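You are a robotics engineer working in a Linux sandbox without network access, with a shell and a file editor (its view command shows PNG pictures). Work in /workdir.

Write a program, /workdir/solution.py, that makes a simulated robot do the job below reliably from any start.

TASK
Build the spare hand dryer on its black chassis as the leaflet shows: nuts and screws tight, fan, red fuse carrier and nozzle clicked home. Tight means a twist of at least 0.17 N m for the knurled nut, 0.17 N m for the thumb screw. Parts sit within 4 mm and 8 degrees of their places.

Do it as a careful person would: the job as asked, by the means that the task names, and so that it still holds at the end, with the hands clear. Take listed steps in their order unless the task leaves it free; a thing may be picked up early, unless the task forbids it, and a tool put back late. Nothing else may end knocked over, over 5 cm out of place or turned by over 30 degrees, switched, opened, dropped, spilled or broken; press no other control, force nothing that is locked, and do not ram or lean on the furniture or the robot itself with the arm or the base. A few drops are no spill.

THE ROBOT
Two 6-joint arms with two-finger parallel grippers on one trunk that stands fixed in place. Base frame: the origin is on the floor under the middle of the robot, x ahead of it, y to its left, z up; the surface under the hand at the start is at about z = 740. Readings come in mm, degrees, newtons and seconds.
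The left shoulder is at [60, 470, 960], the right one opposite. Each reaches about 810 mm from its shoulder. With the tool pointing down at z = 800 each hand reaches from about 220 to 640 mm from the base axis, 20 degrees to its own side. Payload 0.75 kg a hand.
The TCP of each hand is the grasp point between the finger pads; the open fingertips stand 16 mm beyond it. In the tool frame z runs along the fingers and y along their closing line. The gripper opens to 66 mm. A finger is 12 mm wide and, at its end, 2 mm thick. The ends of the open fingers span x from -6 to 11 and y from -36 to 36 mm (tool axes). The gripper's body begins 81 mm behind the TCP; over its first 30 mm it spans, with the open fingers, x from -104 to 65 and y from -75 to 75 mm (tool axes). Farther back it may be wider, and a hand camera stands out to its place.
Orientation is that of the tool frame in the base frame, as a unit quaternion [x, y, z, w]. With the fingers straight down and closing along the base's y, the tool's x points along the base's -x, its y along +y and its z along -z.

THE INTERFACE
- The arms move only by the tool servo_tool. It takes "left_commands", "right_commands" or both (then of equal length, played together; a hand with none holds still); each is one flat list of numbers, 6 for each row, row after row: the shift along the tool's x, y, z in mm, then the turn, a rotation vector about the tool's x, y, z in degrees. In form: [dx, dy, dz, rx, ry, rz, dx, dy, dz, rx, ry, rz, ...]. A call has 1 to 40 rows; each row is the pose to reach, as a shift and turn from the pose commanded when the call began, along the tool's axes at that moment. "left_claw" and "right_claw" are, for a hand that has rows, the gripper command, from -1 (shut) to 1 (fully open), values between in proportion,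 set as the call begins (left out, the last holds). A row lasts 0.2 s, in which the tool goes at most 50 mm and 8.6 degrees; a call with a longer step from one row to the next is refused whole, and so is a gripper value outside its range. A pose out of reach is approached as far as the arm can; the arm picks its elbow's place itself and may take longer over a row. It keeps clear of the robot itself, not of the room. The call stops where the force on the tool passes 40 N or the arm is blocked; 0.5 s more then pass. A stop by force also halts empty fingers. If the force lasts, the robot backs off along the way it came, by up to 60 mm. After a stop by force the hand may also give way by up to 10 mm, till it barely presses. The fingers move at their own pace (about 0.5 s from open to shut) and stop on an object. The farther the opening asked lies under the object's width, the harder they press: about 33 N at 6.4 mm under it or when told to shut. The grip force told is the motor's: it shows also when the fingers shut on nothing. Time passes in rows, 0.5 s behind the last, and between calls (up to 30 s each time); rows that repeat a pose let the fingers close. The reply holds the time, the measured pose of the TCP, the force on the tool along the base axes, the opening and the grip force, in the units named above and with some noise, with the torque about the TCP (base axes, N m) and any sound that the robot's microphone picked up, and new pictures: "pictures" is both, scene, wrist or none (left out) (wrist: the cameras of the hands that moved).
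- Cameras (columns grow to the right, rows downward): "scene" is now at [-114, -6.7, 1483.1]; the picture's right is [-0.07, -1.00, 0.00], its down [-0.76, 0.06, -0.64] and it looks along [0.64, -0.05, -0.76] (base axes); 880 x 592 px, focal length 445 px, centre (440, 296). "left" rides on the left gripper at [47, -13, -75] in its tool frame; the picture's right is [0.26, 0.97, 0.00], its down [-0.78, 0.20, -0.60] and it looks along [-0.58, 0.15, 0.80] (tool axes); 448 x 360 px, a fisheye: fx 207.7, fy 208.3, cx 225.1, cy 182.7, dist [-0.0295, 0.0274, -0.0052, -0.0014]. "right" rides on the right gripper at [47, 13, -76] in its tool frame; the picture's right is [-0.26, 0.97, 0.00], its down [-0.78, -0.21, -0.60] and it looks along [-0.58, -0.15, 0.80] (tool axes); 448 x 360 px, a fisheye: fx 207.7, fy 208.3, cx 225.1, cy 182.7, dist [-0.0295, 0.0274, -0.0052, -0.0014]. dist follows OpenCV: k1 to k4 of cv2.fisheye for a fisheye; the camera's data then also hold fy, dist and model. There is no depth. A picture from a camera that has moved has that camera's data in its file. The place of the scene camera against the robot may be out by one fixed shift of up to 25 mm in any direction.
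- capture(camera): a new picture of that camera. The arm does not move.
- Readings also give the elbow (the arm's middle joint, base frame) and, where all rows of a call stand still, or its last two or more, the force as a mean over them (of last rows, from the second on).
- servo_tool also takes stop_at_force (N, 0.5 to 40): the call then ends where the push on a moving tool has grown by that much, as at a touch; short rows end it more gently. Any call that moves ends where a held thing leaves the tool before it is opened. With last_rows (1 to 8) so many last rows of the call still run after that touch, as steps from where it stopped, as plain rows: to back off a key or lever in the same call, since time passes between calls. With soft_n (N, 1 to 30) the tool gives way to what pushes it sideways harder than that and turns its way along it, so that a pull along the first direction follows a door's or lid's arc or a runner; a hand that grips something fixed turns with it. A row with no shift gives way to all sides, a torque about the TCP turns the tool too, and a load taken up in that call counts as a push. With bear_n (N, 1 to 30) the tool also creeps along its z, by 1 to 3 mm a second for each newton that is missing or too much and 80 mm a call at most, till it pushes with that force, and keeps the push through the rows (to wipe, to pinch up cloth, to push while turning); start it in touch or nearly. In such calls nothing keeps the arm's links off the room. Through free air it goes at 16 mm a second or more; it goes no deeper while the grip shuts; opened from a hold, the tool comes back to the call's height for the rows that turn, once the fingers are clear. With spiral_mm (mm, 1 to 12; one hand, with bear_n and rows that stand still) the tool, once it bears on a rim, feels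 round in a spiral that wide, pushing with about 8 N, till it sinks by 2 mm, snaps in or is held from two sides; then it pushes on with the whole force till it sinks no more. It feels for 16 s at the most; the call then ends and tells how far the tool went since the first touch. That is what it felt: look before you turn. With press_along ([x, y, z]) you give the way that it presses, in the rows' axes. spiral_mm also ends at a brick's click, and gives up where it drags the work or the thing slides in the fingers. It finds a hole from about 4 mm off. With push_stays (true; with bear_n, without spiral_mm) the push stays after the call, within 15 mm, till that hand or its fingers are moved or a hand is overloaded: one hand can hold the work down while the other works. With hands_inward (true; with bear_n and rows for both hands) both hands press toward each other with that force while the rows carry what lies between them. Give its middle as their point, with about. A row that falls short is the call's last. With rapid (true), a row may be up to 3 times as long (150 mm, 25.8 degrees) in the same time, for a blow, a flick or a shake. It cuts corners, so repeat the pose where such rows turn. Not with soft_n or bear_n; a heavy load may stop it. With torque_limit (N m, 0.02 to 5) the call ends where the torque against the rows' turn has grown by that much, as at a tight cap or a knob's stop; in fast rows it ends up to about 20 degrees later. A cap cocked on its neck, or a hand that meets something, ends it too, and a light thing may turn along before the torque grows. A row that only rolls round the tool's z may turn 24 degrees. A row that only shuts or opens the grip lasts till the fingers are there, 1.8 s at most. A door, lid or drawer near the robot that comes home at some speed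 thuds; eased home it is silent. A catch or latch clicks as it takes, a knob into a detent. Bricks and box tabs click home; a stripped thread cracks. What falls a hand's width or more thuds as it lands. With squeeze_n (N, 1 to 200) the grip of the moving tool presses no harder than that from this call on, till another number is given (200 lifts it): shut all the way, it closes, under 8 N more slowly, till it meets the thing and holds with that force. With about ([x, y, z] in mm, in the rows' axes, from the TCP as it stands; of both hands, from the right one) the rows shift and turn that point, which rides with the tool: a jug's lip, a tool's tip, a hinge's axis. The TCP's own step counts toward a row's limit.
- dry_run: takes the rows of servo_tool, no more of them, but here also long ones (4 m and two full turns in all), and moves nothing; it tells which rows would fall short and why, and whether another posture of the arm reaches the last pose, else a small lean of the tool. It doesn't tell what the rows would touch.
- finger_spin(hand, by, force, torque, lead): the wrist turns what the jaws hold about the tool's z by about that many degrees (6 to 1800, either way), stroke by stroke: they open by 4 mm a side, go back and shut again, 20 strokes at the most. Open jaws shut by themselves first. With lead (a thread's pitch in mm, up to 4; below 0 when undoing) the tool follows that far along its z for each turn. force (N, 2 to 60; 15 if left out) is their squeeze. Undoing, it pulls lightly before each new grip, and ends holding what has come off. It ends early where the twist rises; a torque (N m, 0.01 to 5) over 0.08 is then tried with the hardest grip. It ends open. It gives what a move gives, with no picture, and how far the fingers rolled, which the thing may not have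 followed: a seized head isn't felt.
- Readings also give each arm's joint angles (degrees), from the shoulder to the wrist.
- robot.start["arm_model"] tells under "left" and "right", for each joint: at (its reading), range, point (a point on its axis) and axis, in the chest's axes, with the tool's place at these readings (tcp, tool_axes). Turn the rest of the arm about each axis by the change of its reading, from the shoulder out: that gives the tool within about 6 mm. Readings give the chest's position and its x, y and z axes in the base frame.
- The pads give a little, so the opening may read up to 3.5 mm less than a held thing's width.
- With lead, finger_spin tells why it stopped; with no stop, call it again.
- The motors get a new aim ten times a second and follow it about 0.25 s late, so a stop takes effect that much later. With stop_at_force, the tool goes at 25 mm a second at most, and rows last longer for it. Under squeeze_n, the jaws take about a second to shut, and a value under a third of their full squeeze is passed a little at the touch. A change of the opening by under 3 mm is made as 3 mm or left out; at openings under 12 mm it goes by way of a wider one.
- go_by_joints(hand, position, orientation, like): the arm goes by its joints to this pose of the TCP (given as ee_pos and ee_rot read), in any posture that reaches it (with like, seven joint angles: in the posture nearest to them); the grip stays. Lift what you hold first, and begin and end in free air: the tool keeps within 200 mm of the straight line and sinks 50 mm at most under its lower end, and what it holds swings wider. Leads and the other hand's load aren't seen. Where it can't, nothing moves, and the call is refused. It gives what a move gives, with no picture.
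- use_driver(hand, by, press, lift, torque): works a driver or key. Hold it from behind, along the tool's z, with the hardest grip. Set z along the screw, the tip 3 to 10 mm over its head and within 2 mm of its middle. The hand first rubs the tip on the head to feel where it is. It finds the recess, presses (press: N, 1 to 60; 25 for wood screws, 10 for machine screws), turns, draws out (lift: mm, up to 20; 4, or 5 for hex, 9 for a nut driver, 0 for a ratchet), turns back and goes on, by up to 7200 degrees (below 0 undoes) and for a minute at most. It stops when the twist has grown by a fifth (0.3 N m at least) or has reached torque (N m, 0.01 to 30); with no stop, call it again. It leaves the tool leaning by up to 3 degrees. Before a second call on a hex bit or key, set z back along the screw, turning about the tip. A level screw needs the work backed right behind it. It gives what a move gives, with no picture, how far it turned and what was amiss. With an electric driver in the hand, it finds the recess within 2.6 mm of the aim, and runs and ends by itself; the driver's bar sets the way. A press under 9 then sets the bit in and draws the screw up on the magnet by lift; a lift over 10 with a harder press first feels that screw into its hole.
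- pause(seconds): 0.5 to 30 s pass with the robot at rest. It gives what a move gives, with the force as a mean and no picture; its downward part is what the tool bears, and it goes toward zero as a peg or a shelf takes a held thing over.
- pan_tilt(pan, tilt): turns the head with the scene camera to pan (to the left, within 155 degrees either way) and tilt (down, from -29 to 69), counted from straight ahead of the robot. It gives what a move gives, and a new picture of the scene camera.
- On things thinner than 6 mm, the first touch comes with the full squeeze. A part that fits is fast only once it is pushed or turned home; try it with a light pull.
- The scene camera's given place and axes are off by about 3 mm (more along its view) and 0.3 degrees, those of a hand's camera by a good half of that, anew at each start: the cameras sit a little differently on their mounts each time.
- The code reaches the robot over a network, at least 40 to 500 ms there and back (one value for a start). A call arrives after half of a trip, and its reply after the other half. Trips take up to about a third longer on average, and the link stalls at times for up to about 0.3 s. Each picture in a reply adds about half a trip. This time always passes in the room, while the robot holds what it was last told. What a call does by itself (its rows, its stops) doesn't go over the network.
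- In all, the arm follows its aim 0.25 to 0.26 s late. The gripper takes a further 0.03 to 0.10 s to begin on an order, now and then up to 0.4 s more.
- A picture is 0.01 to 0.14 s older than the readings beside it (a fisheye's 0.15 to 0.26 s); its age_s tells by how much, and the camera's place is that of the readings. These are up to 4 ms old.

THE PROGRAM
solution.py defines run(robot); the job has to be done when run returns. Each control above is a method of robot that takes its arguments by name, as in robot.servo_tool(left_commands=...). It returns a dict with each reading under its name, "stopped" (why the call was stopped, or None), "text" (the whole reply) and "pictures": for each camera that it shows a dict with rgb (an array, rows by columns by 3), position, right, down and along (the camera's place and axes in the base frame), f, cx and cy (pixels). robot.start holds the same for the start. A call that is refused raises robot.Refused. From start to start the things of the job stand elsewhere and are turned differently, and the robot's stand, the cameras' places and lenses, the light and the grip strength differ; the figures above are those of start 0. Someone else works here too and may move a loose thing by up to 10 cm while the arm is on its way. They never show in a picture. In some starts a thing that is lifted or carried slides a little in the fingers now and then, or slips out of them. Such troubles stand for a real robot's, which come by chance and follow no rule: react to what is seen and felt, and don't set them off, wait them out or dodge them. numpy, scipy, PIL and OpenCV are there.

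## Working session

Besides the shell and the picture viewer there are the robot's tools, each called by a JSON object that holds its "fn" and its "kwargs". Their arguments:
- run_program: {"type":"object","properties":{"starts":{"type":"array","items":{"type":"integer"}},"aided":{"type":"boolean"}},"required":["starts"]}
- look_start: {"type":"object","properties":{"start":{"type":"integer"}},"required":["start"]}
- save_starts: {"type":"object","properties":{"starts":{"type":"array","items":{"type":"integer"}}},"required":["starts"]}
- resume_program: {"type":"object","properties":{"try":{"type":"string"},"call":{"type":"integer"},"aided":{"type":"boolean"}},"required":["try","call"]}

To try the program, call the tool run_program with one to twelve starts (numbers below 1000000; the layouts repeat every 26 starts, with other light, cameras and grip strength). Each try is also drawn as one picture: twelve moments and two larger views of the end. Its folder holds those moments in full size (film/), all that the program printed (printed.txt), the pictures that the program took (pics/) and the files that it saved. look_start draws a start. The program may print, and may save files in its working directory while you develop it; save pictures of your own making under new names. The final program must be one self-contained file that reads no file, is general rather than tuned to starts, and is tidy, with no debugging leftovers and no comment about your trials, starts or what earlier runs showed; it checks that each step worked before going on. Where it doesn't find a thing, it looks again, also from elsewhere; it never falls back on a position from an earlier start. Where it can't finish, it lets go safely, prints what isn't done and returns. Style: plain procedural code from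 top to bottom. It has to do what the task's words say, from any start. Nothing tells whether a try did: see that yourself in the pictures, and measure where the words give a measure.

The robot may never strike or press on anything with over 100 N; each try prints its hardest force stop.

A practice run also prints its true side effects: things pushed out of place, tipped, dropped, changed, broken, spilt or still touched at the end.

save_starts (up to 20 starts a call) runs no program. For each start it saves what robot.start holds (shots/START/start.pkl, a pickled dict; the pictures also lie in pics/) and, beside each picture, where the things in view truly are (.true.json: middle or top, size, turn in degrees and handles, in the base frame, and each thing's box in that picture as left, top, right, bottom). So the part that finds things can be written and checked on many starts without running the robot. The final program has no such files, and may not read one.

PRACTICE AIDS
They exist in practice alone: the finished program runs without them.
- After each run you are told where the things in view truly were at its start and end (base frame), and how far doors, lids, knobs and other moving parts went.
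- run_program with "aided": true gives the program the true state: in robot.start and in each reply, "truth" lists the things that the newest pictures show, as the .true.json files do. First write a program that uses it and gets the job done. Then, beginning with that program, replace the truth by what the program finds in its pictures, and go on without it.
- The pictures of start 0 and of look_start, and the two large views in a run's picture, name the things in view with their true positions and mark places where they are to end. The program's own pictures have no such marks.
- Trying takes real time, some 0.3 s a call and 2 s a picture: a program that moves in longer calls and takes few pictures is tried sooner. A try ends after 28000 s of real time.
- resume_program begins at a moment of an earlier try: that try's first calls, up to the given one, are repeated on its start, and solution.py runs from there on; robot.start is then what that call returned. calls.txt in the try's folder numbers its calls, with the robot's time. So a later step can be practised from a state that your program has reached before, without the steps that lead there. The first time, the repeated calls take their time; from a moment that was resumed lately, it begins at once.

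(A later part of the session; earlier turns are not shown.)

```bash
cd /workdir; cat src/50_arms.py src/55_kinds.py src/60_room.py
```

```text
# ---------------------------------------------------------------- the arms

# Joints here: waist, shoulder and elbow (both positive downward), forearm roll, wrist bend, tool roll.
UPPER_ARM, FOREARM, HAND_LENGTH = 305.9, 300.0, 199.7
JOINT_ZERO = np.array([0, 78.77, 11.22, 0, 0, 0])
JOINT_LOW = np.array([-120, -150, 16, -160, 9, -170])
JOINT_HIGH = np.array([120, -10, 160, 160, 120, 170])
# About how far a joint rests beyond its command, and how far either way of that its friction can hold it.
SAG = np.array([0, 1.0, 0.8, 0, 0, 0])
SAG_RANGE = np.array([0.6, 1.4, 1.1, 0.6, 0.6, 0.8])
PLAY = np.array([0.3, 0.82, 0.2, 0.1, 0.1, 0.2])
# The robot's own body, from a shoulder: the front and the top of its platform, and the radius of the arm's base.
PLATFORM_FRONT, PLATFORM_TOP, BASE_RADIUS = 115, -125, 105
HAND_OUTLINE = np.vstack([surface_points(corners, 60)[::2] for corners in HAND_BODY + fingers(66, [FINGER_TIP])])
WIDEST = 66.0
PAD = np.array([4.0, 0.0, 12.0])

STATE = dict(robot=None, reading=None, origin=EYE, scene=None, clicked=False)
ARMS = {}
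PARTS = []


class Trouble(Exception):
    """A step did not go as it should."""


def call(control, **arguments):
    try:
        reply = getattr(STATE['robot'], control)(**arguments)
    except STATE['robot'].Refused as refusal:
        raise Trouble('the robot refused: %s' % refusal)
    if 'left_ee_pos' in reply:
        STATE['reading'] = reply
    if any(sound in str(reply.get('heard')) for sound in ('snap', 'click')):
        STATE['clicked'] = True
    return reply


def reading(arm, name):
    return np.array(STATE['reading'][arm['name'] + '_' + name], float)


def from_shoulder(q):
    q0, q1, q2, q3, q4, q5 = np.moveaxis(q, -1, 0)
    return (turn('z', q0) @ turn('y', q1) @ shift(UPPER_ARM) @ turn('y', q2) @ shift(FOREARM)
            @ turn('x', q3) @ turn('y', q4) @ turn('x', q5) @ shift(HAND_LENGTH) @ turn('y', 90))


def forward(arm, q):
    """The tool's pose in the base frame as the robot itself reckons it."""
    return shift(*arm['shoulder']) @ from_shoulder(q)


def shoulder_and_elbow(out, up):
    bend = np.arccos(np.clip((out ** 2 + up ** 2 - UPPER_ARM ** 2 - FOREARM ** 2) / (2 * UPPER_ARM * FOREARM), -1, 1))
    rise = np.arctan2(up, out) + np.arctan2(FOREARM * np.sin(bend), UPPER_ARM + FOREARM * np.cos(bend))
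    return np.degrees(-rise), np.degrees(bend)


def backward(arm, poses):
    x, y, z = np.moveaxis(poses[..., :3, 3] - HAND_LENGTH * poses[..., :3, 2] - arm['shoulder'], -1, 0)
    waist = np.degrees(np.arctan2(y, x))
    shoulder, elbow = shoulder_and_elbow(np.hypot(x, y), z)
    wrist = turn('y', -shoulder - elbow) @ turn('z', -waist) @ poses @ turn('y', -90)
    return np.stack([waist, shoulder, elbow, np.degrees(np.arctan2(wrist[..., 1, 0], -wrist[..., 2, 0])),
                     np.degrees(np.arccos(np.clip(wrist[..., 0, 0], -1, 1))),
                     np.degrees(np.arctan2(wrist[..., 0, 1], wrist[..., 0, 2]))], -1)


def jacobian(arm, q):
    """The tool's nudge for a degree of each joint."""
    pose = forward(arm, q)
    return np.array([gap(pose, moved) for moved in forward(arm, q + 0.01 * np.eye(6))]).T * 100


def joints(arm):
    """The measured joints, with the finer reading of the tool's place worked in."""
    q = (reading(arm, 'joint angles')[[0, 1, 3, 4, 5, 6]] - JOINT_ZERO) * arm['signs']
    return q + np.linalg.pinv(jacobian(arm, q)[:3]) @ (reading(arm, 'ee_pos') - forward(arm, q)[:3, 3])


def footing(arm, tuning):
    return shift(*-STATE['origin'][:3, 3]) @ shift(*arm['shoulder']) @ twist(tuning[6:12]) @ shift(*-arm['shoulder'])


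def tool_pose(arm, q=None, tuning=None):
    """Where the tool truly is in the world. The tuning holds the errors of the joints' zeros,
    of the arm's footing and of the camera's mount."""
    tuning = arm['tuning'] if tuning is None else tuning
    return footing(arm, tuning) @ forward(arm, (joints(arm) if q is None else q) + tuning[:6])


def solve(arm, poses):
    return backward(arm, inv(footing(arm, arm['tuning'])) @ poses) - arm['tuning'][:6]


def body_room(q):
    """By how much the hand clears the robot's own body."""
    x, y, z = np.moveaxis(apply(from_shoulder(q), HAND_OUTLINE), -1, 0)
    return np.minimum(np.maximum(x - PLATFORM_FRONT, z - PLATFORM_TOP), np.hypot(x, y) - BASE_RADIUS).min(-1)


def leeway(q):
    """About how many degrees the joints are from the end of a range or from the robot's body; negative out of reach."""
    return np.minimum(np.minimum(q - JOINT_LOW, JOINT_HIGH - q).min(-1), body_room(q) / 3 - 5)


def make_arm(name, start):
    side = 1 if name == 'left' else -1
    arm = dict(name=name, side=side, signs=np.array([-side, 1, 1, -side, 1, -side]), held=None, sightings=[], exact=False,
               shoulder=np.array(start['chest position']).round() + (60, 470 * side, 0), tuning=np.zeros(18),
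               sag=SAG)
    arm['mount'] = inv(forward(arm, joints(arm))) @ camera_pose(start['pictures'][name])
    arm['command'] = joints(arm) - arm['sag']
    return arm


def send(arm, commands, opening=None, **options):
    """Plays joint commands, one a row, and keeps track of the last command."""
    if opening is not None:
        options[arm['name'] + '_claw'] = float(np.clip(2 * opening / WIDEST - 1, -1, 1))
    for first in range(0, len(commands), 40):
        batch = np.array(commands[first:first + 40])
        rows = untwist(inv(forward(arm, arm['command'])) @ forward(arm, batch))
        reply = call('servo_tool', **{arm['name'] + '_commands': rows.ravel().tolist()}, **options)
        if reply['stopped'] or any('out of reach' in key for key in reply):
            arm.update(command=joints(arm) - arm['sag'], exact=False)
            raise Trouble('the %s arm was %s' % (arm['name'], reply['stopped'] or 'short of its goal'))
        arm['command'] = batch[-1]
    return reply


def stay(arm, rows=1, opening=None, **options):
    return send(arm, [arm['command']] * rows, opening, **options)


def paced(arm, path, pace):
    """Cuts a joint path into rows of at most pace mm or degrees, with a soft start and end."""
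    steps = np.linspace(0, len(path) - 1, 8 * len(path))
    path = np.column_stack([np.interp(steps, np.arange(len(path)), column) for column in np.transpose(path)])
    poses = forward(arm, path)
    moves = untwist(inv(poses[:-1]) @ poses[1:])
    efforts = [norm(moves[:, :3], axis=1) / pace, norm(moves[:, 3:], axis=1) / min(pace, 7.5), abs(np.diff(path, axis=0)).max(1) / 12]
    effort = np.r_[0, np.cumsum(np.max(efforts, 0) + 1e-9)]
    count = int(effort[-1] + 3)
    speeds = np.minimum(np.minimum(np.arange(1, count + 1) / 2, np.arange(count, 0, -1) / 3), 1)
    marks = np.cumsum(speeds) / speeds.sum() * effort[-1]
    return np.column_stack([np.interp(marks, effort, column) for column in path.T])


def glide(arm, legs, free=True, wait=0, **options):
    """Takes the joints along paths, each at its pace, after waiting so many rows. Each joint sags and sticks,
    so its command leads it by its play; in free air the sag is learnt anew from where the joint comes to rest."""
    start = joints(arm)
    lead = np.clip(arm['command'] + arm['sag'] - start, -PLAY, PLAY)
    commands, last = [arm['command']] * (1 + wait), start
    for path, pace in legs:
        if len(legs) > 1 and abs(path - last).max() < 0.05:
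            continue
        for q in paced(arm, np.vstack([last, path]), pace):
            lead = np.clip(lead + (q - last) * 20, -PLAY, PLAY)
            commands += in_rows(arm, commands[-1], q + lead - arm['sag'])
            last = q
        commands.append(commands[-1])
    send(arm, commands[1:] or commands, **options)
    if free:
        end = joints(arm)
        driven = (abs(lead) > 0.99 * PLAY) & (abs(end - start) > 0.06)
        trust = np.clip(abs(end - start).max() / 8, 0.5, 1)
        sag = arm['sag'] + driven * trust * (end + lead - arm['command'] - arm['sag'])
        arm['sag'] = np.clip(sag, SAG - SAG_RANGE, SAG + SAG_RANGE)


def in_rows(arm, command, following):
    """A step from one command to the next, in as many rows as it takes."""
    step = untwist(inv(forward(arm, command)) @ forward(arm, following))
    return list(np.linspace(command, following, int(max(norm(step[:3]) / 48, norm(step[3:]) / 8.4)) + 2)[1:])


def straight(arm, goal):
    """The joint path that takes the tool to the goal along a line."""
    start = tool_pose(arm)
    whole = gap(start, goal)
    count = int(norm(whole[:3]) / 8 + norm(whole[3:]) / 4) + 1
    return solve(arm, np.array([nudge(start, whole * (k + 1) / count) for k in range(count)]))


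def move(arm, goal, pace=25.0, **options):
    path = straight(arm, goal)
    if leeway(path).min() < -4.5:
        raise Trouble('the arm does not reach')
    glide(arm, [(path, pace)], **options)


def settle(arm, goal, within):
    """Brings the pads to where they are in the goal pose."""
    for _ in range(4):
        if norm(gap(tool_pose(arm) @ shift(*PAD), goal @ shift(*PAD)) * (1, 1, 0.7, 0.6, 0.6, 0.6)) < within:
            break
        move(arm, goal)


# ---------------------------------------------------------------- the kinds of parts

ROUND, HALVES = turn('z', np.arange(0, 360, 15)), turn('z', [0, 180])
UPRIGHT, FLAT, ON_END, UPSIDE_DOWN = EYE, turn('x', 90), turn('y', 90), turn('x', 180)
ACROSS = {'y': EYE, 'x': turn('z', 90), 'z': turn('x', 90), 'any': ROUND[:12]}


def distinct(poses, alike):
    """The poses without those that look like an earlier one."""
    kept = [poses[0]]
    for pose in poses:
        if abs((np.array(kept)[:, None] @ alike - pose)[..., :3, :3]).max((2, 3)).min() > 0.08:
            kept.append(pose)
    return np.array(kept)


def make_kind(name, form, alike, rests, clue, holds, count=1):
    """alike: the moves that leave the part looking the same. rests: the ways it can lie.
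    clue: a colour that gives it away, at what height, and the radius of that patch.
    holds, the best first: where the pads take it, across which of its axes, and its width there."""
    low, high = form['corners'].min(0), form['corners'].max(0)
    radius = norm(form['corners'] - (low + high) / 2, axis=1).max()
    lies = products(turn('z', np.arange(0, 360, 15 if radius < 60 else 7.5)), rests)
    swaps = products(shift(*(low + high) / 2), turn('y', [0, 90, 180, 270]), HALVES, shift(*-(low + high) / 2))
    swaps = [swap for swap in swaps if norm(apply(swap, form['corners']).min(0) - low) < 4
             and abs(np.array(rests)[:, 2, 2] - swap[2, 2]).min() < 0.1]
    grips, widths, flaws = [], [], []
    for rank, (point, axis, width) in enumerate(holds):
        tools = products(shift(*point), ACROSS[axis], turn('y', np.arange(0, 360, 5)), HALVES, shift(*-PAD))
        hand = hand_points(width + 5)
        clear = np.array([max(depth_in(hull, apply(tool, hand)).max() for hull in form['hulls']) < -1.5 for tool in tools])
        grips += list(tools[clear])
        widths += [width] * clear.sum()
        flaws += [4 * rank] * clear.sum()
    return dict(name=name, form=form, alike=alike, round=len(alike) >= len(ROUND), middle=(low + high) / 2,
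                radius=radius, lies=distinct(lies, alike), swaps=distinct(swaps, alike)[1:], clue=clue,
                points=np.vstack([surface_points(corners, 3 + radius / 8) for corners in form['solids']]),
                grips=np.array(grips), widths=np.array(widths), flaws=np.array(flaws, float), count=count)


def either_way_up(height):
    return products(ROUND, [EYE, shift(z=height) @ UPSIDE_DOWN])


BOX_RESTS = [UPRIGHT, FLAT, ON_END, UPSIDE_DOWN]
KINDS = {kind['name']: kind for kind in [
    make_kind('chassis', CHASSIS, EYE[None], [UPRIGHT], ('black', DECK, 60), []),
    make_kind('cover', COVER, EYE[None], [UPRIGHT], ('white', 92, 60), [((-36, 0, 98.5), 'x', 45)]),
    make_kind('fuse carrier', FUSE, HALVES, BOX_RESTS, ('red', 10, 8),
              [((0, 0, 21), 'y', 14), ((0, 0, 19), 'x', 28), ((0, 0, 14), 'z', 28)]),
    make_kind('capacitor', CAPACITOR, ROUND, [UPRIGHT, ON_END, UPSIDE_DOWN], ('purple', 15, 8),
              [((0, 0, 40), 'y', 24), ((0, 0, 26), 'y', 24)]),
    make_kind('air filter', FILTER, HALVES, BOX_RESTS, ('blue', 30, 12),
              [((0, 0, 42), 'y', 16), ((0, 0, 28), 'x', 58), ((0, 0, 28), 'z', 56), ((0, 0, 44), 'x', 58)]),
    make_kind('sensor board', SENSOR, HALVES, [UPRIGHT, turn('x', 94)], ('green', 20, 12),
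              [((0, 0, 43), 'y', 9), ((0, 0, 22), 'x', 56), ((0, 0, 44), 'x', 56)]),
    make_kind('fan wheel', FAN, ROUND, [UPRIGHT, ON_END, UPSIDE_DOWN], ('orange', 12, 20), [((0, 0, 6), 'y', 56), ((0, 0, 10), 'y', 56)]),
    make_kind('screw holder', HOLDER, HALVES, [UPRIGHT], ('wood', 14, 13), []),
    make_kind('heater cassette', HEATER, HALVES, BOX_RESTS, ('tan', 30, 14),
              [((0, 0, 42), 'y', 20), ((0, 0, 28), 'z', 56)]),
    make_kind('motor', MOTOR, EYE[None], [UPRIGHT], ('brass', 33, 4), [((0, 0, 18), 'any', 44)]),
    make_kind('knurled nut', NUT, either_way_up(14), [UPRIGHT, ON_END], ('brass', 8, 9), [((0, 0, 7.5), 'y', 23)], count=2),
    make_kind('nozzle', NOZZLE, HALVES, [UPRIGHT], ('busy', 25, 20), [((0, 0, 13), 'any', 54)]),
    make_kind('thumb screw', SCREW, ROUND, [UPRIGHT, ON_END, UPSIDE_DOWN], ('dark', 13, 9), [((0, 0, 16.5), 'y', 24)], count=2),
    make_kind('motor mount', MOUNT, either_way_up(12), [UPRIGHT, ON_END], ('dark', 5, 8), [((0, 0, 6.5), 'y', 20)], count=2)]}

# ---------------------------------------------------------------- keeping clear of things

MAP_CORNER = np.array([-450, -800])
MAP_SIZE = np.array([850, 1600])
TABLE = -9.0


def named(name):
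    return [part for part in PARTS if part['kind']['name'] == name]


def things(skip=None):
    """The shape and the pose of all that stands on the board."""
    return [(part['kind']['form'], part['pose']) for part in PARTS if part is not skip and part['pose'] is not None]


def blockers(skip=None):
    return [hull for form, pose in things(skip) for hull in placed_hulls(form, pose)]


def relief(margin, skip=None):
    """The height of everything over the table, a mm a cell; all but the board is widened by a margin."""
    heights = np.full(MAP_SIZE[::-1], TABLE, np.float32)
    bodies = [apply(pose, corners) for form, pose in things(skip) + [(BOARD, EYE), (BACKDROP, EYE)]
              for corners in form['solids']]
    for corners in sorted(bodies, key=lambda corners: corners[:, 2].max()):
        top = float(corners[:, 2].max())
        outline = cv2.convexHull((corners[:, :2] - MAP_CORNER).round().astype(np.int32))
        cv2.fillConvexPoly(heights, outline, top)
        cv2.polylines(heights, [outline], True, top, max(1, int(2 * margin) * (top > 1)))
    return heights


def hazards(margin, skip=None, floor=TABLE):
    """The relief, filled up to a floor, or to the height of the tallest part that lies nobody knows where."""
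    lost = [2 * min(part['kind']['radius'], 62) for part in PARTS if part['pose'] is None and part is not skip]
    return np.maximum(relief(margin, skip), np.float32(max(lost + [floor])))


def height_at(heights, points):
    cells = np.clip(points[..., :2] + (0.5 - MAP_CORNER).astype(np.float32), 0, MAP_SIZE - 1).astype(np.int32)
    return heights[cells[..., 1], cells[..., 0]]


def headroom(heights, poses, points):
    """For each pose, by how much the nearest of the points stays above the relief."""
    rooms = []
    for batch in np.array_split(poses.astype(np.float32), len(poses) // 300 + 1):
        placed = apply(batch, points.astype(np.float32))
        rooms.append((placed[..., 2] - height_at(heights, placed)).min(1, initial=1e3))
    return np.concatenate(rooms)


def load_points(arm):
    """Points over the hand and over what it holds."""
    points = hand_points(reading(arm, 'opening'))
    if arm['held'] is None:
        return points
    return np.vstack([points, apply(arm['hold'], arm['held']['kind']['points'])])


def raised(arm, q, height):
    """The joints with the tool so much higher; where it cannot stay as it is, with the wrist higher and drawn in."""
    higher = backward(arm, shift(z=height) @ forward(arm, q))
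    if leeway(higher) > min(leeway(q), 0) - 1 and abs(higher - q)[3:].max() < 60:
        return higher
    bends = np.radians([q[1], q[1] + q[2]])
    out, up = np.cos(bends) @ (UPPER_ARM, FOREARM), height - np.sin(bends) @ (UPPER_ARM, FOREARM)
    return np.r_[q[0], shoulder_and_elbow(min(out, np.sqrt(594 ** 2 - up ** 2)), up), q[3:]]


def column(arm, q, heights, points):
    """The joint path straight up from q till the points are clear of the relief."""
    pose = tool_pose(arm, q)
    rise = max(0, 18 - headroom(heights, pose[None], points)[0])
    path = solve(arm, shift(z=np.linspace(0, rise, int(rise / 8) + 2)) @ pose)
    jumps = np.r_[abs(np.diff(path, axis=0)).max(1) > 25, True]
    path = np.clip(path[:jumps.argmax() + 1], JOINT_LOW - 4, JOINT_HIGH + 4)
    missing = rise + pose[2, 3] - tool_pose(arm, path[-1])[2, 3]
    return path if missing < 5 else np.vstack([path, raised(arm, path[-1], missing)])


def travel(arm, goal, **options):
    """Goes to the goal joints: straight up out of what is near, over the lowest arch that clears
    everything, the more the farther from its ends, and straight down."""
    heights, points = hazards(12, arm['held'], 25), load_points(arm)
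    up, down = column(arm, joints(arm), heights, points), column(arm, goal, heights, points)[::-1]
    best = np.inf, None
    for rise, drop in sorted(grid(*[[0, 30, 70, 120, 190, 270]] * 2), key=sum):
        corners = [up[-1], raised(arm, up[-1], rise), raised(arm, down[0], drop), down[0]]
        path = np.vstack([np.linspace(a, b, int(abs(a - b).max() / 1.5) + 2) for a, b in zip(corners, corners[1:])])
        poses = tool_pose(arm, path)
        rooms = np.minimum(headroom(heights, poses, points), body_room(path))
        covered = np.r_[0, np.cumsum(norm(np.diff(poses[:, :3, 3], axis=0), axis=1))]
        wanted = np.minimum(np.minimum(rooms[0] + covered / 6, rooms[-1] + (covered[-1] - covered) / 6), 36) - 4
        lack = np.square(np.maximum(wanted - rooms, 0)).sum()
        if lack < best[0] - 20:
            best = lack, path
        if lack < 20:
            break
    glide(arm, [(up, 15), (best[1], 40 if arm['held'] is None else 30)], **options)
    if abs(down[0] - down[-1]).max() > 0.2:
        glide(arm, [(down, 12)])


def parking_joints(arm):
    return np.array([8 * arm['side'], -97, 100, 0, 87, 0])


def park(arm):
    """Takes the arm aside. There it is given a known command, if a stop has left that in doubt."""
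    if abs(joints(arm) - parking_joints(arm)).max() > 5:
        travel(arm, parking_joints(arm))
    if not arm['exact']:
        pose = forward(arm, parking_joints(arm))
        call('go_by_joints', hand=arm['name'], position=pose[:3, 3].tolist(),
             orientation=Rotation.from_matrix(pose[:3, :3]).as_quat().tolist())
        arm.update(command=parking_joints(arm), sag=SAG, exact=True)


def use(arm):
    """Parks the other arm, to give this one (or the scene camera) the whole table."""
    for other in ARMS.values():
        if other is not arm:
            park(other)
```

```bash
cd /workdir; cat src/70_looking.py src/75_finding.py
```

```text
# ---------------------------------------------------------------- taking pictures, and tuning the arms by them

# Standard deviations: of the tuning before any picture, and of what it leaves open in each picture.
TUNING_SPREAD = np.r_[[2.5] * 6, 25, 25, 10, 0.2, 0.2, 0.5, [0.4] * 3, [0.2] * 3]
JITTER = np.array([0.5, 0.5, 0.5, 0.12, 0.12, 0.12])


def hand_camera(arm, q, tuning):
    return tool_pose(arm, q, tuning) @ arm['mount'] @ twist(tuning[12:])


def camera_slopes(arm, q, tuning):
    """The hand camera's nudge for a unit of each tuning value."""
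    pose = hand_camera(arm, q, tuning)
    return np.array([gap(pose, hand_camera(arm, q, tuning + step)) for step in 0.01 * np.eye(18)]).T * 100


def lever(point):
    """Turns a nudge about the point into the same motion about the world's origin."""
    return np.block([[np.eye(3), np.radians(np.cross(np.eye(3), point))], [np.zeros((3, 3)), np.eye(3)]])


def retune(arm):
    """Finds the tuning that best explains where the chassis was seen from."""
    for _ in range(3):
        normal, pull = np.diag(TUNING_SPREAD ** -2.0), -arm['tuning'] / TUNING_SPREAD ** 2
        for q, seen, weight in arm['sightings']:
            slopes, miss = camera_slopes(arm, q, arm['tuning']), gap(hand_camera(arm, q, arm['tuning']), seen)
            normal, pull = normal + slopes.T @ weight @ slopes, pull + slopes.T @ weight @ miss
        arm['tuning'] = arm['tuning'] + np.linalg.solve(normal, pull)
    arm['doubt'] = inv(normal)


def snap(arm):
    """A view from a hand's camera, placed by the arm's joints."""
    picture = stay(arm, 2, pictures='wrist')['pictures'][arm['name']]
    q = joints(arm)
    view = make_view(picture, hand_camera(arm, q, arm['tuning']))
    view.update(hand=arm['name'], q=q, tool=tool_pose(arm, q))
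    if arm['held'] is not None:
        arm['held']['pose'] = view['tool'] @ arm['hold']
    blank_out(view, dict(solids=fingers(reading(arm, 'opening'))), view['tool'])
    balance(view, blockers())
    return view


def spread_seen(view, pose, looseness=2.0):
    """The covariance of the nudge by which a thing at this pose may seem off in a hand's view."""
    arm = ARMS[view['hand']]
    slopes, carry = camera_slopes(arm, view['q'], arm['tuning']), lever(view['pose'][:3, 3] - pose[:3, 3])
    return carry @ (slopes @ arm['doubt'] @ slopes.T + np.diag((looseness * JITTER) ** 2)) @ carry.T


def learn_from(arm, view):
    """Mends the arm's tuning by where the view shows the chassis, if it shows enough of it."""
    spread, guess = spread_seen(view, EYE, 1), EYE
    reach = min(3 * np.sqrt(spread.diagonal()[:2].max()), 60)
    if reach > 8:
        turns = products(shift(z=np.array([-15, 0, 15])), turn('z', [-6, -3, 0, 3, 6]))
        guess = slide(CHASSIS, turns, [view], reach, max(2, reach / 15))[0]
    radii = (8, 6, 5, 4, 3, 3, 2, 2) if reach > 8 else (5, 4, 3, 2, 2)
    seen, information, matched, length = fit(CHASSIS, guess, [view], spread, radii, EYE)
    if matched > max(150, 0.35 * length):
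        camera = inv(seen) @ view['pose']
        carry = lever(camera[:3, 3])
        covariance = inv(carry.T @ information @ carry + 1e-6 * np.eye(6)) + np.diag(JITTER ** 2)
        arm['sightings'].append((view['q'], camera, inv(covariance)))
        retune(arm)


def viewpoints(arm, target, distances, lift=12, room=25):
    """Joints from which the camera sees the target, lift degrees above the picture's middle,
    and the directions from the target to the camera."""
    around = np.arange(0, 360, 24)
    eyes = products(shift(*target), turn('z', around), turn('y', [8, 22, 36, 50]), turn('z', around),
                    shift(z=np.array(distances)), turn('x', 180))
    poses = eyes @ inv(arm['mount'] @ turn('x', lift))
    q = solve(arm, poses)
    good = np.nonzero((leeway(q) > 3) & (poses[:, 2, 2] < -0.4))[0]
    good = good[headroom(hazards(room), poses[good], hand_points(WIDEST)[::2]) > room]
    return q[good], eyes[good, :3, 3]


def look(target, distance, others=(), steep=0.6, lift=12, skip=None):
    """A view of the target by the hand that has one most easily, from above and from another
    side than the other views."""
    best, hulls = None, blockers(skip)
    for arm in ARMS.values():
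        q, eyes = viewpoints(arm, target, distance * np.array([1, 1.25, 1.6]), lift, 18)
        costs = (steep * angle_between(eyes - target, (0, 0, 1)) + 60 * norm(eyes - target, axis=1) / distance
                 + 0.06 * abs(q - joints(arm)).sum(1))
        for side in [(0, 0, 3), (9, 9, 3), (-9, -9, 3), (9, -9, 3), (-9, 9, 3)]:
            costs += 20 * hidden(eyes, target + side, hulls)
        for view in others:
            costs += 1.5 * np.maximum(45 - angle_between(eyes - target, view['pose'][:3, 3] - target), 0)
        if len(q) and (best is None or costs.min() < best[0]):
            best = costs.min(), arm, q[costs.argmin()]
    if best is None:
        raise Trouble('no hand can see the place')
    _, arm, q = best
    use(arm)
    travel(arm, q)
    return snap(arm)


def find_mount(arm):
    """Mends the camera's place on the hand by the look of the open fingertips."""
    picture = stay(arm, pictures='wrist')['pictures'][arm['name']]
    view, opening = make_view(picture, arm['mount']), reading(arm, 'opening')
    view['clear'][:] = 0
    for tip in project(view, np.array([(5, opening / 2, 12), (5, -opening / 2, 12)])):
        cv2.circle(view['clear'], tuple(tip.astype(int)), 42, 1, -1)
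    form = shape(*[solid(corners, 'black', 2) for corners in fingers(opening, [FINGER_TIP])])
    guess = slide(form, [EYE], [view], 6, 1)[0]
    pose, _, matched, length = fit(form, guess, [view], [2, 2, 2, 0.05, 0.05, 0.05], (5, 4, 3, 2, 2, 2), EYE)
    if matched > 0.5 * length:
        arm['mount'] = inv(pose) @ arm['mount']
    return matched > 0.5 * length


def calibrate(arm):
    """Looks at the chassis from postures as unlike as can be, till the arm's errors are known."""
    use(arm)
    retune(arm)
    for _ in range(4):
        if find_mount(arm):
            break
        travel(arm, joints(arm) + (-6 * arm['side'], 0, 0, 0, 0, 25))
    options, eyes = viewpoints(arm, (-10, 0, DECK), [250, 310], lift=28, room=20)
    if len(options) < 12:
        raise Trouble('the chassis is out of the %s hand\'s sight' % arm['name'])
    novelty = 100 - angle_between(eyes, (0, 0, 1)) - 0.2 * abs(options[:, 3:] - joints(arm)[3:]).sum(1)
    for count in range(12):
        q = options[novelty.argmax()]
        distance = norm((options - q) * (2, 1.5, 1, 0.7, 1, 0.35), axis=1)
        novelty = np.minimum(novelty, distance) if count else distance
        travel(arm, q)
        learn_from(arm, snap(arm))
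        if len(arm['sightings']) >= 7:
            return
    raise Trouble('the %s hand\'s camera does not make out the chassis' % arm['name'])


def scene_view():
    use(None)
    picture = call('capture', camera='scene')['pictures']['scene']
    view = make_view(picture, inv(STATE['origin']) @ camera_pose(picture))
    balance(view, blockers())
    return view


def find_chassis():
    """Sets the world's origin where the scene camera sees the chassis."""
    for pan, tilt in [(-4, 48), (12, 52), (-20, 44)]:
        call('pan_tilt', pan=pan, tilt=tilt)
        view = scene_view()
        view['white'] = np.percentile(view['rgb'], 90, axis=(0, 1))
        guesses = [shift(x, y) for x, y in grid([-120, 0, 120], [-240, -120, 0, 120, 240])]
        for guess in slide(CHASSIS, guesses, [view], 60, 4)[:3]:
            pose, _, matched, length = fit(CHASSIS, guess, [view], [20, 20, 5, 0.3, 0.3, 1])
            if matched > 0.4 * length:
                STATE['origin'] = STATE['origin'] @ shift(*pose[:3, 3])
                return
    raise Trouble('the chassis is not to be seen')


def wake(robot):
    STATE.update(robot=robot, reading=robot.start, origin=shift(520, 0, 749))
    PARTS[:] = [dict(kind=kind, pose=None, home=False, flaws=kind['flaws'].copy())
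                for kind in KINDS.values() for _ in range(kind['count'])]
    named('chassis')[0].update(pose=EYE, home=True)
    for name in ('left', 'right'):
        ARMS[name] = make_arm(name, robot.start)
    for arm in ARMS.values():
        glide(arm, [(parking_joints(arm)[None], 40)])


# ---------------------------------------------------------------- finding the parts

SEARCH_X, SEARCH_Y = np.arange(-236, 181, 3), np.arange(-400, 456, 3)
SURE = 0.45
RIVALS = {'motor mount': 'thumb screw', 'thumb screw': 'motor mount'}


def middle_of(kind, pose):
    return apply(pose, kind['middle'])[0]


def misfit(kind, pose, goal):
    """How far, and by how many degrees, a part is from a goal, or from any pose that looks the same."""
    between = (inv(goal @ kind['alike']) @ pose)[:, :3, :3]
    if kind['round']:
        angle = np.arccos(min(between[:, 2, 2].max(), 1))
    else:
        angle = np.arccos(np.clip((np.trace(between, axis1=1, axis2=2).max() - 1) / 2, -1, 1))
    return norm(middle_of(kind, pose) - middle_of(kind, goal)), np.degrees(angle)


def without_known(views):
    """The views with the known things blanked out, but for the holder, in which screws may stand."""
    views = [dict(view, clear=view['clear'].copy(), hues={}) for view in views]
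    for view in views:
        for form, pose in things():
            if form is not HOLDER:
                blank_out(view, form, pose, 2)
    return views


def focus(views, spot, radius, skip=None):
    """The views that show a spot, each with the things that may hide some of what lies there."""
    cloud = spot + grid(*[np.linspace(-radius, radius, 5)] * 3)
    cloud[:, 2] = np.maximum(cloud[:, 2], 1)
    hulls, shown = blockers(skip), []
    for view in views:
        eye = view['pose'][:3, 3]
        view = dict(view, blockers=[hull for hull in hulls if hidden(cloud, eye, [hull]).any()])
        share = (sample(view['clear'], project(view, cloud)) * ~hidden(cloud, eye, view['blockers'])).mean()
        if share > 0.15:
            shown.append((share * view['focal'][0] / norm(eye - spot), view))
    return [view for _, view in sorted(shown, key=lambda entry: -entry[0])]


def clues(kind, views):
    """The spots where most views show the kind's telling colour and no known thing lies, the likeliest first."""
    colour, height, radius = kind['clue']
    points = grid(SEARCH_X, SEARCH_Y, [height]).reshape(len(SEARCH_X), len(SEARCH_Y), 3)
    total, weights = np.zeros(points.shape[:2]), np.full(points.shape[:2], 0.3)
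    for view in views:
        pixels, eye = project(view, points), view['pose'][:3, 3]
        weight = (view['focal'][0] / norm(points - eye, axis=2)) ** 2
        total += weight * sample(likeness(view, colour), pixels)
        weights += weight * sample(view['clear'], pixels)
    likely = cv2.GaussianBlur((total - 0.3) / weights, (0, 0), radius / 5)
    ground = height_at(relief(1), points)
    free = (ground < 1) | (abs(ground - 14) < 1.2) & (kind['form'] is SCREW)
    peaks = np.nonzero(free & (likely >= cv2.dilate(likely * free - ~free, np.ones((7, 7)))))
    return points[peaks][np.argsort(-likely[peaks])]


def resting_poses(kind, spot, heights):
    """The ways a part may lie at a spot: flat, or leaning where the ground falls away. Also how much the ground varies."""
    ring = grid(*[np.linspace(-1, 1, 9)] * 2, [0]) * (min(kind['radius'], 32) + 3)
    ground = np.minimum(height_at(heights, spot + ring), DECK + 2)
    lies = kind['lies']
    if np.ptp(ground) > 3 and kind['radius'] < 60:
        downhill = np.degrees(np.arctan2(*(-(ground - ground.mean()) @ ring)[1::-1]))
        lies = products(turn('z', downhill), turn('y', [0, 17, 34]), turn('z', -downhill), lies)
    poses = shift(*spot[:2]) @ lies @ shift(*-kind['middle'])
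    lowest = apply(poses, kind['form']['corners'])[..., 2].min(1)
    rises = -headroom(np.minimum(heights, DECK + 2), poses, kind['points'])
    level = abs(lies[:, 2, :3]).max(1) > 0.99
    sunk = [(shift(z=floor - lowest) @ poses)[level & (rises + lowest > floor + 3)] for floor in (TABLE, 0) if floor >= ground.min()]
    poses = np.vstack([shift(z=rises) @ poses] + sunk)
    return poses, np.ptp(ground)


def tidy(kind, pose):
    """A round part's pose spun so that its y axis is level."""
    if kind['round']:
        return pose @ turn('z', np.degrees(np.arctan2(pose[2, 1], pose[2, 0])))
    return pose


def examine(kind, spot, views, reach, skip=None):
    """The pose in which a part of this kind best suits the views around a spot, how well it does,
    and by how much better than when turned some other way."""
    views, form = focus(views, spot, reach + kind['radius'], skip)[:5], kind['form']
    if not views:
        return -1, 0, None
    heights = relief(0, skip)
    hulls = [hull for other, pose in things(skip) if other is not HOLDER for hull in placed_hulls(other, pose)]
    poses, uneven = resting_poses(kind, spot, heights)
    spread = [5, 5, 4, 10, 10, 10] if uneven > 3 else [5, 5, 1, 1, 1, 10]

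    def tried(seed):
        pose, _, matched, length = fit(form, seed, views, spread, (7, 5, 4, 3, 2, 2))
        afloat = np.clip(headroom(heights, pose[None], kind['points'])[0] / 3 - 1, 0, 1)
        buried = np.mean(np.max([depth_in(hull, apply(pose, kind['points'])) for hull in hulls], 0) > 3)
        return suits(form, pose, views)[0][0] + matched - (0.4 + afloat) * length - 4 * buried * (length + 60), length, pose

    found = [tried(seed) for seed in slide(form, poses, views, reach, reach / 6)[:5 if kind['radius'] > 20 else 10]]
    best = max(found, key=lambda entry: entry[0])[2]
    found += [tried(best @ swap) for swap in kind['swaps']]
    score, length, pose = max(found, key=lambda entry: entry[0])
    others = [entry[0] for entry in found if misfit(kind, entry[2], pose)[1] > 20]
    return score / (length + 60), (score - max(others, default=0)) / min(length + 60, 600), tidy(kind, pose)


def work():
    """The part by which the work is seen: the chassis, till the cover hides it."""
    return [part for part in named('chassis') + named('cover') if part['home']][-1]


def overview():
    """Views of the whole table: the scene camera's, and the hands' from above."""
    views = [scene_view()]
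    base, base_pose = work()['kind']['form'], work()['pose']
    seen, _, matched, length = fit(base, base_pose, views, [4, 4, 4, 0.2, 0.2, 0.2])
    if matched > 0.4 * length:
        views[0]['pose'] = base_pose @ inv(seen) @ views[0]['pose']
    for x, y in [(60, -170), (60, -330), (-140, -330), (-140, -170), (-160, -30),
                 (-150, 110), (-140, 240), (-130, 380), (50, 380), (60, 260), (60, 140)]:
        views.append(look(np.array([x, y, 10.0]), 230, steep=1.5, lift=15))
    return views


def guesses(kind, views, searched=()):
    """Poses where the views may show a part of this kind, the likeliest first."""
    views, found = without_known(views), []
    spots = [spot for spot in clues(kind, views) if all(norm(spot[:2] - other[:2]) > 12 for other in searched)]
    for spot in spots[:8]:
        if all(norm(spot[:2] - middle_of(kind, pose)[:2]) > 12 for _, pose in found):
            quality, _, pose = examine(kind, spot, views, 6 + kind['radius'] / 3)
            if quality > 0.1:
                found.append((quality, pose))
            if quality > SURE + 0.2:
                break
    return [pose for _, pose in sorted(found, key=lambda entry: -entry[0])]


def inspect(part, spot):
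    """Looks closely at a spot from several sides, till it is clear how the part lies there, or that it does not."""
    kind, views = part['kind'], []
    while len(views) < 5:
        views.append(look(spot, 110 + 1.3 * kind['radius'], views, 0.15, 12 + kind['radius'] / 8, part))
        if len(views) > 1:
            quality, margin, pose = examine(kind, spot, views, 9 + kind['radius'] / 6, part)
            print('  inspect', kind['name'], spot.round(), len(views), round(quality, 2), round(margin, 2))
            if quality > SURE and margin > 0.12 or quality < 0.15 and len(views) > 2:
                break
    if quality < SURE - 0.1:
        return False
    if kind['name'] in RIVALS and examine(KINDS[RIVALS[kind['name']]], spot, views, 9, part)[0] > quality:
        return False
    part['pose'] = pose
    return True


def find(part, views):
    """Finds a part wherever the views hint at it; failing that, in new views."""
    part['pose'], searched = None, []
    for _ in range(3):
        for pose in guesses(part['kind'], views or overview(), searched)[:4]:
            part['pose'] = pose
            searched.append(middle_of(part['kind'], pose))
            if inspect(part, searched[-1]):
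                return
            part['pose'] = None
        views = None
    raise Trouble('the %s is not to be found' % part['kind']['name'])


def take_stock():
    """Places every part roughly, so that the hands can go low, and then makes sure of each."""
    views, loose = overview(), [part for part in PARTS if not part['home']]
    STATE['scene'] = views[0]['tone']
    for part in loose:
        part['pose'] = next(iter(guesses(part['kind'], views)), None)
    for part in sorted(loose, key=lambda part: 0 if part['pose'] is None else -part['pose'][1, 3]):
        if part['pose'] is None or not inspect(part, middle_of(part['kind'], part['pose'])):
            part['pose'] = None
    for part in loose:
        if part['pose'] is None:
            find(part, views)


def watch(doubtful=None):
    """Finds anew the part in doubt, and every loose one whose place has changed in the scene camera's picture."""
    view, spots = scene_view(), []
    change = norm(cv2.GaussianBlur(view['tone'] - STATE['scene'], (0, 0), 1), axis=2) / view['white'].mean()
    STATE['scene'] = view['tone']
    for part in PARTS:
        if part['pose'] is None:
            spots.append((part, None))
        elif not part['home']:
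            pixels = project(view, apply(part['pose'], part['kind']['points']))
            if part is doubtful or (sample(change, pixels) > 0.15).mean() > 0.2:
                print('  watch', part['kind']['name'], round((sample(change, pixels) > 0.15).mean(), 2))
                spots.append((part, middle_of(part['kind'], part['pose'])))
                part['pose'] = None
    for part, spot in spots:
        if spot is not None:
            inspect(part, spot)
    for part, _ in spots:
        if part['pose'] is None:
            find(part, [view])
```

```bash
cd /workdir; cat src/30_models.py; ls runs | tail -40; grep -n -A25 "nozzle" runs/038_start27/debug.txt | tail -60
```

```text
# ---------------------------------------------------------------- what the things look like

TONE = np.array([[1 / 3, 1 / 3, 1 / 3], [0.7, -0.7, 0], [0.35, 0.35, -0.7]], np.float32).T
COLOUR_WEIGHT = 0.15
# For each colour: its worth, and the middle and the reach of its lightness, hue and saturation.
ANY = 1e3
COLOURS = {
    'black': (1.0, (-1.8, 0, 0), (1.25, ANY, 0.4)), 'dark': (1.0, (-1.8, 0, 0), (1.3, ANY, 0.4)),
    'brass': (1.0, (0, 72, 0.95), (ANY, 12, 0.6)), 'orange': (1.0, (0, 52, 1.05), (ANY, 14, 0.7)),
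    'red': (1.0, (0, 30, 1.1), (ANY, 12, 0.87)), 'tan': (1.0, (-0.3, 67, 0.35), (0.9, 18, 0.18)),
    'purple': (1.0, (0, -52, 0.5), (ANY, 28, 0.36)), 'blue': (1.0, (0, -120, 0.6), (ANY, 24, 0.43)),
    'green': (1.0, (0, 158, 0.8), (ANY, 30, 0.65)), 'wood': (1.0, (-0.3, 60, 0.6), (0.9, 14, 0.33)),
    'label': (3.0, (0, 75, 0.9), (ANY, 14, 0.55)), 'contact': (3.0, (0, 68, 0.7), (ANY, 20, 0.55)),
    'silver': (2.0, (0, 0, 0), (ANY, ANY, 0.22)), 'grille': (0.5, (-1.2, 0, 0.15), (0.65, ANY, 0.25)),
    'pleats': (0.5, (-0.3, 0, 0), (0.6, ANY, 0.2)), 'white': (0.1, (0.4, 0, 0), (0.28, ANY, 0.2))}

DECK = 15.3
STUDS = [(46.0, 58.0), (46.0, -58.0)]
POSTS = [(86.0, 69.0), (-86.0, -69.0)]
CHASSIS = shape(
    solid(block(200.3, 170.4, 1.1, DECK, rounding=10), 'black', 5),
    *[solid(cylinder(4.6, DECK, 43, *stud), 'steel', 4) for stud in STUDS],
    *[solid(cylinder(12, DECK, 92, *post), 'steel', 4) for post in POSTS],
    mark(block(23.7, 73.7, DECK - 0.1, DECK, -32.2, 0), 'black'),
    mark(block(17.7, 63.7, DECK - 0.1, DECK, -76.2, 0), 'black'),
    mark(block(61.7, 19.7, DECK - 0.1, DECK, -28.2, -66), 'black'),
    mark(block(17.7, 31.7, DECK - 0.1, DECK, -68.2, 60), 'black'),
    mark(cylinder(27.7, DECK - 0.1, DECK, -14.2, 62), 'black'))
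BOARD = shape(solid(block(340, 780, -9, 0, -35, 0, rounding=12), 'board', 10))
BACKDROP = shape(solid(block(150, 440, -9, 340, 275, 10), 'paper', 100), solid(block(200, 600, -9, 100, 250, -480), 'cloth', 100))
HOLDER = shape(solid(block(30, 90, 0, 14, rounding=4), 'wood'))

# Each part stands upright in its own frame, with the origin under its middle.
MOUNT = shape(solid(cylinder(19.6, 0, 12), 'black', 2), *end_marks(6.9, 12, 'black'))
MOTOR = shape(
    solid(block(139.5, 29.5, 0, 3.2, rounding=8), 'steel'),
    solid(np.vstack([cylinder(43.8, 3.2, 32.3), cylinder(40.8, 33, 33.8)[24:]]), 'steel'),
    solid(cylinder(11.5, 33.7, 35.1), 'brass', 2),
    solid(cylinder(4.7, 35.1, 49.4), 'steel', 2),
    solid(cylinder(44.2, 12, 27)[[4, 5, 6, 7, 8, 28, 29, 30, 31, 32]], 'label'),
    *[mark(cylinder(6.7, 3.1, 3.2, x), 'hole', spacing=2) for x in (58, -58)])
NUT = shape(solid(cylinder(22.5, 0, 14), 'brass', 2), *end_marks(5.8, 14, 'black'))
FAN = shape(
    solid(cylinder(55.8, 0, 18.6), 'orange'),
    mark(cylinder(42.6, 18.5, 18.6), 'orange'),
    mark(cylinder(13.7, 15.6, 15.7), 'orange'),
    mark(cylinder(4.6, 15.6, 15.7), 'hole'))
FILTER = shape(solid(block(57.3, 15.7, 0, 55.8), 'blue'), *side_marks(49.2, 15.7, 10.8, 52, 'pleats'))
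HEATER = shape(solid(block(69.4, 19.7, 0, 55.7), 'tan'), *side_marks(56.1, 19.7, 15.2, 50.4, 'grille'))
FUSE = shape(solid(block(27.7, 13.4, 0, 27.8), 'red', 2),
             *side_marks(6, 13.4, 1.9, 8.8, 'contact', 8), *side_marks(6, 13.4, 1.9, 8.8, 'contact', -8))
CAPACITOR = shape(solid(cylinder(23.6, 0, 50.5), 'purple'), mark(cylinder(19.6, 50.4, 51.6), 'silver'))
SENSOR = shape(solid(block(59.7, 13.9, 0, 12.4), 'white'), solid(block(55.5, 2.7, 12.4, 54.8), 'green'),
               solid(block(23.9, 8.9, 36, 49.2), 'dark'))
COVER = shape(
    solid(block(208, 177.8, 0, 88.6, rounding=12), 'white', 6),
    solid(cylinder(44.8, 91.6, 107, -36), 'white'),
    mark(cylinder(37.3, 106.9, 107, -36), 'black'),
    mark(block(11.3, 28.8, 91.5, 91.6, -80.3, rounding=2), 'black'),
    *[mark(cylinder(7.4, 91.5, 91.6, *post), 'black', spacing=2) for post in POSTS])
SCREW = shape(solid(cylinder(24, 10.8, 22.2), 'dark', 2), solid(cylinder(5, 0, 10.8), 'steel', 2))
NOZZLE = shape(solid(cylinder(53.3, 0, 26), 'chrome'),
               *[mark(block(2 * np.sqrt(23.2 ** 2 - y ** 2), 3.7, 25.9, 26, 0, y), 'black') for y in np.arange(-3.5, 4) * 5.9])

# The gripper in its tool frame; a finger's y counts outward from its inner face.
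FINGER_TIP = np.array([(x, y, 15.0) for x in (-1.0, 8.9) for y in (-0.1, 1.0)]
                      + [(x, y, -15.0) for x in (-14.6, 13.8) for y in (4.3, 17.8)])
FINGER_BLADE = np.array([(x, y, z) for xs, ys, z in [((-14.6, 13.8), (4.3, 17.8), -15.0), ((-28, 20), (8, 28), -50)]
                         for x in xs for y in ys])
FINGER_ROOT = np.array([(x, y, z) for y in (7.0, 30.0) for x, z in
                        [(18, -38), (26, -42), (29, -50), (27, -58), (20, -66), (20, -85), (-28, -85), (-28, -50)]])
HAND_BODY = [block(68, 158, -109, -77, -5), block(43, 74, -104, -58, 47), block(83, 58, -139, -88, -67),
             cylinder(84, -235, -105)]


def fingers(opening, pieces=(FINGER_TIP, FINGER_BLADE, FINGER_ROOT)):
    return [(piece + (0, opening / 2, 0)) * (1, side, 1) for side in (1, -1) for piece in pieces]


FINGER_POINTS = np.vstack([surface_points(FINGER_TIP, 5), surface_points(FINGER_BLADE, 8),
                           surface_points(FINGER_ROOT, 14)])
BODY_POINTS = np.vstack([surface_points(corners, 18) for corners in HAND_BODY])


def hand_points(opening):
    return np.vstack(fingers(opening, [FINGER_POINTS]) + [BODY_POINTS])
026_start0
027_start0
028_start0
029_start0
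030_start0
031_start0
032_start0
033_start0
034_start0
035_start0
036_start0
037_start0
038_start26
038_start27
038_start29
038_start30
038_start34
038_start36
038_start42
038_start45
038_start60
038_start71
038_start84
038_start97
039_start0
040_start0
040_start1
040_start2
041_start104
041_start106
041_start107
041_start109
041_start111
041_start113
041_start116
041_start118
041_start119
041_start121
041_start122
041_start124grep: runs/038_start27/debug.txt: No such file or directory
```

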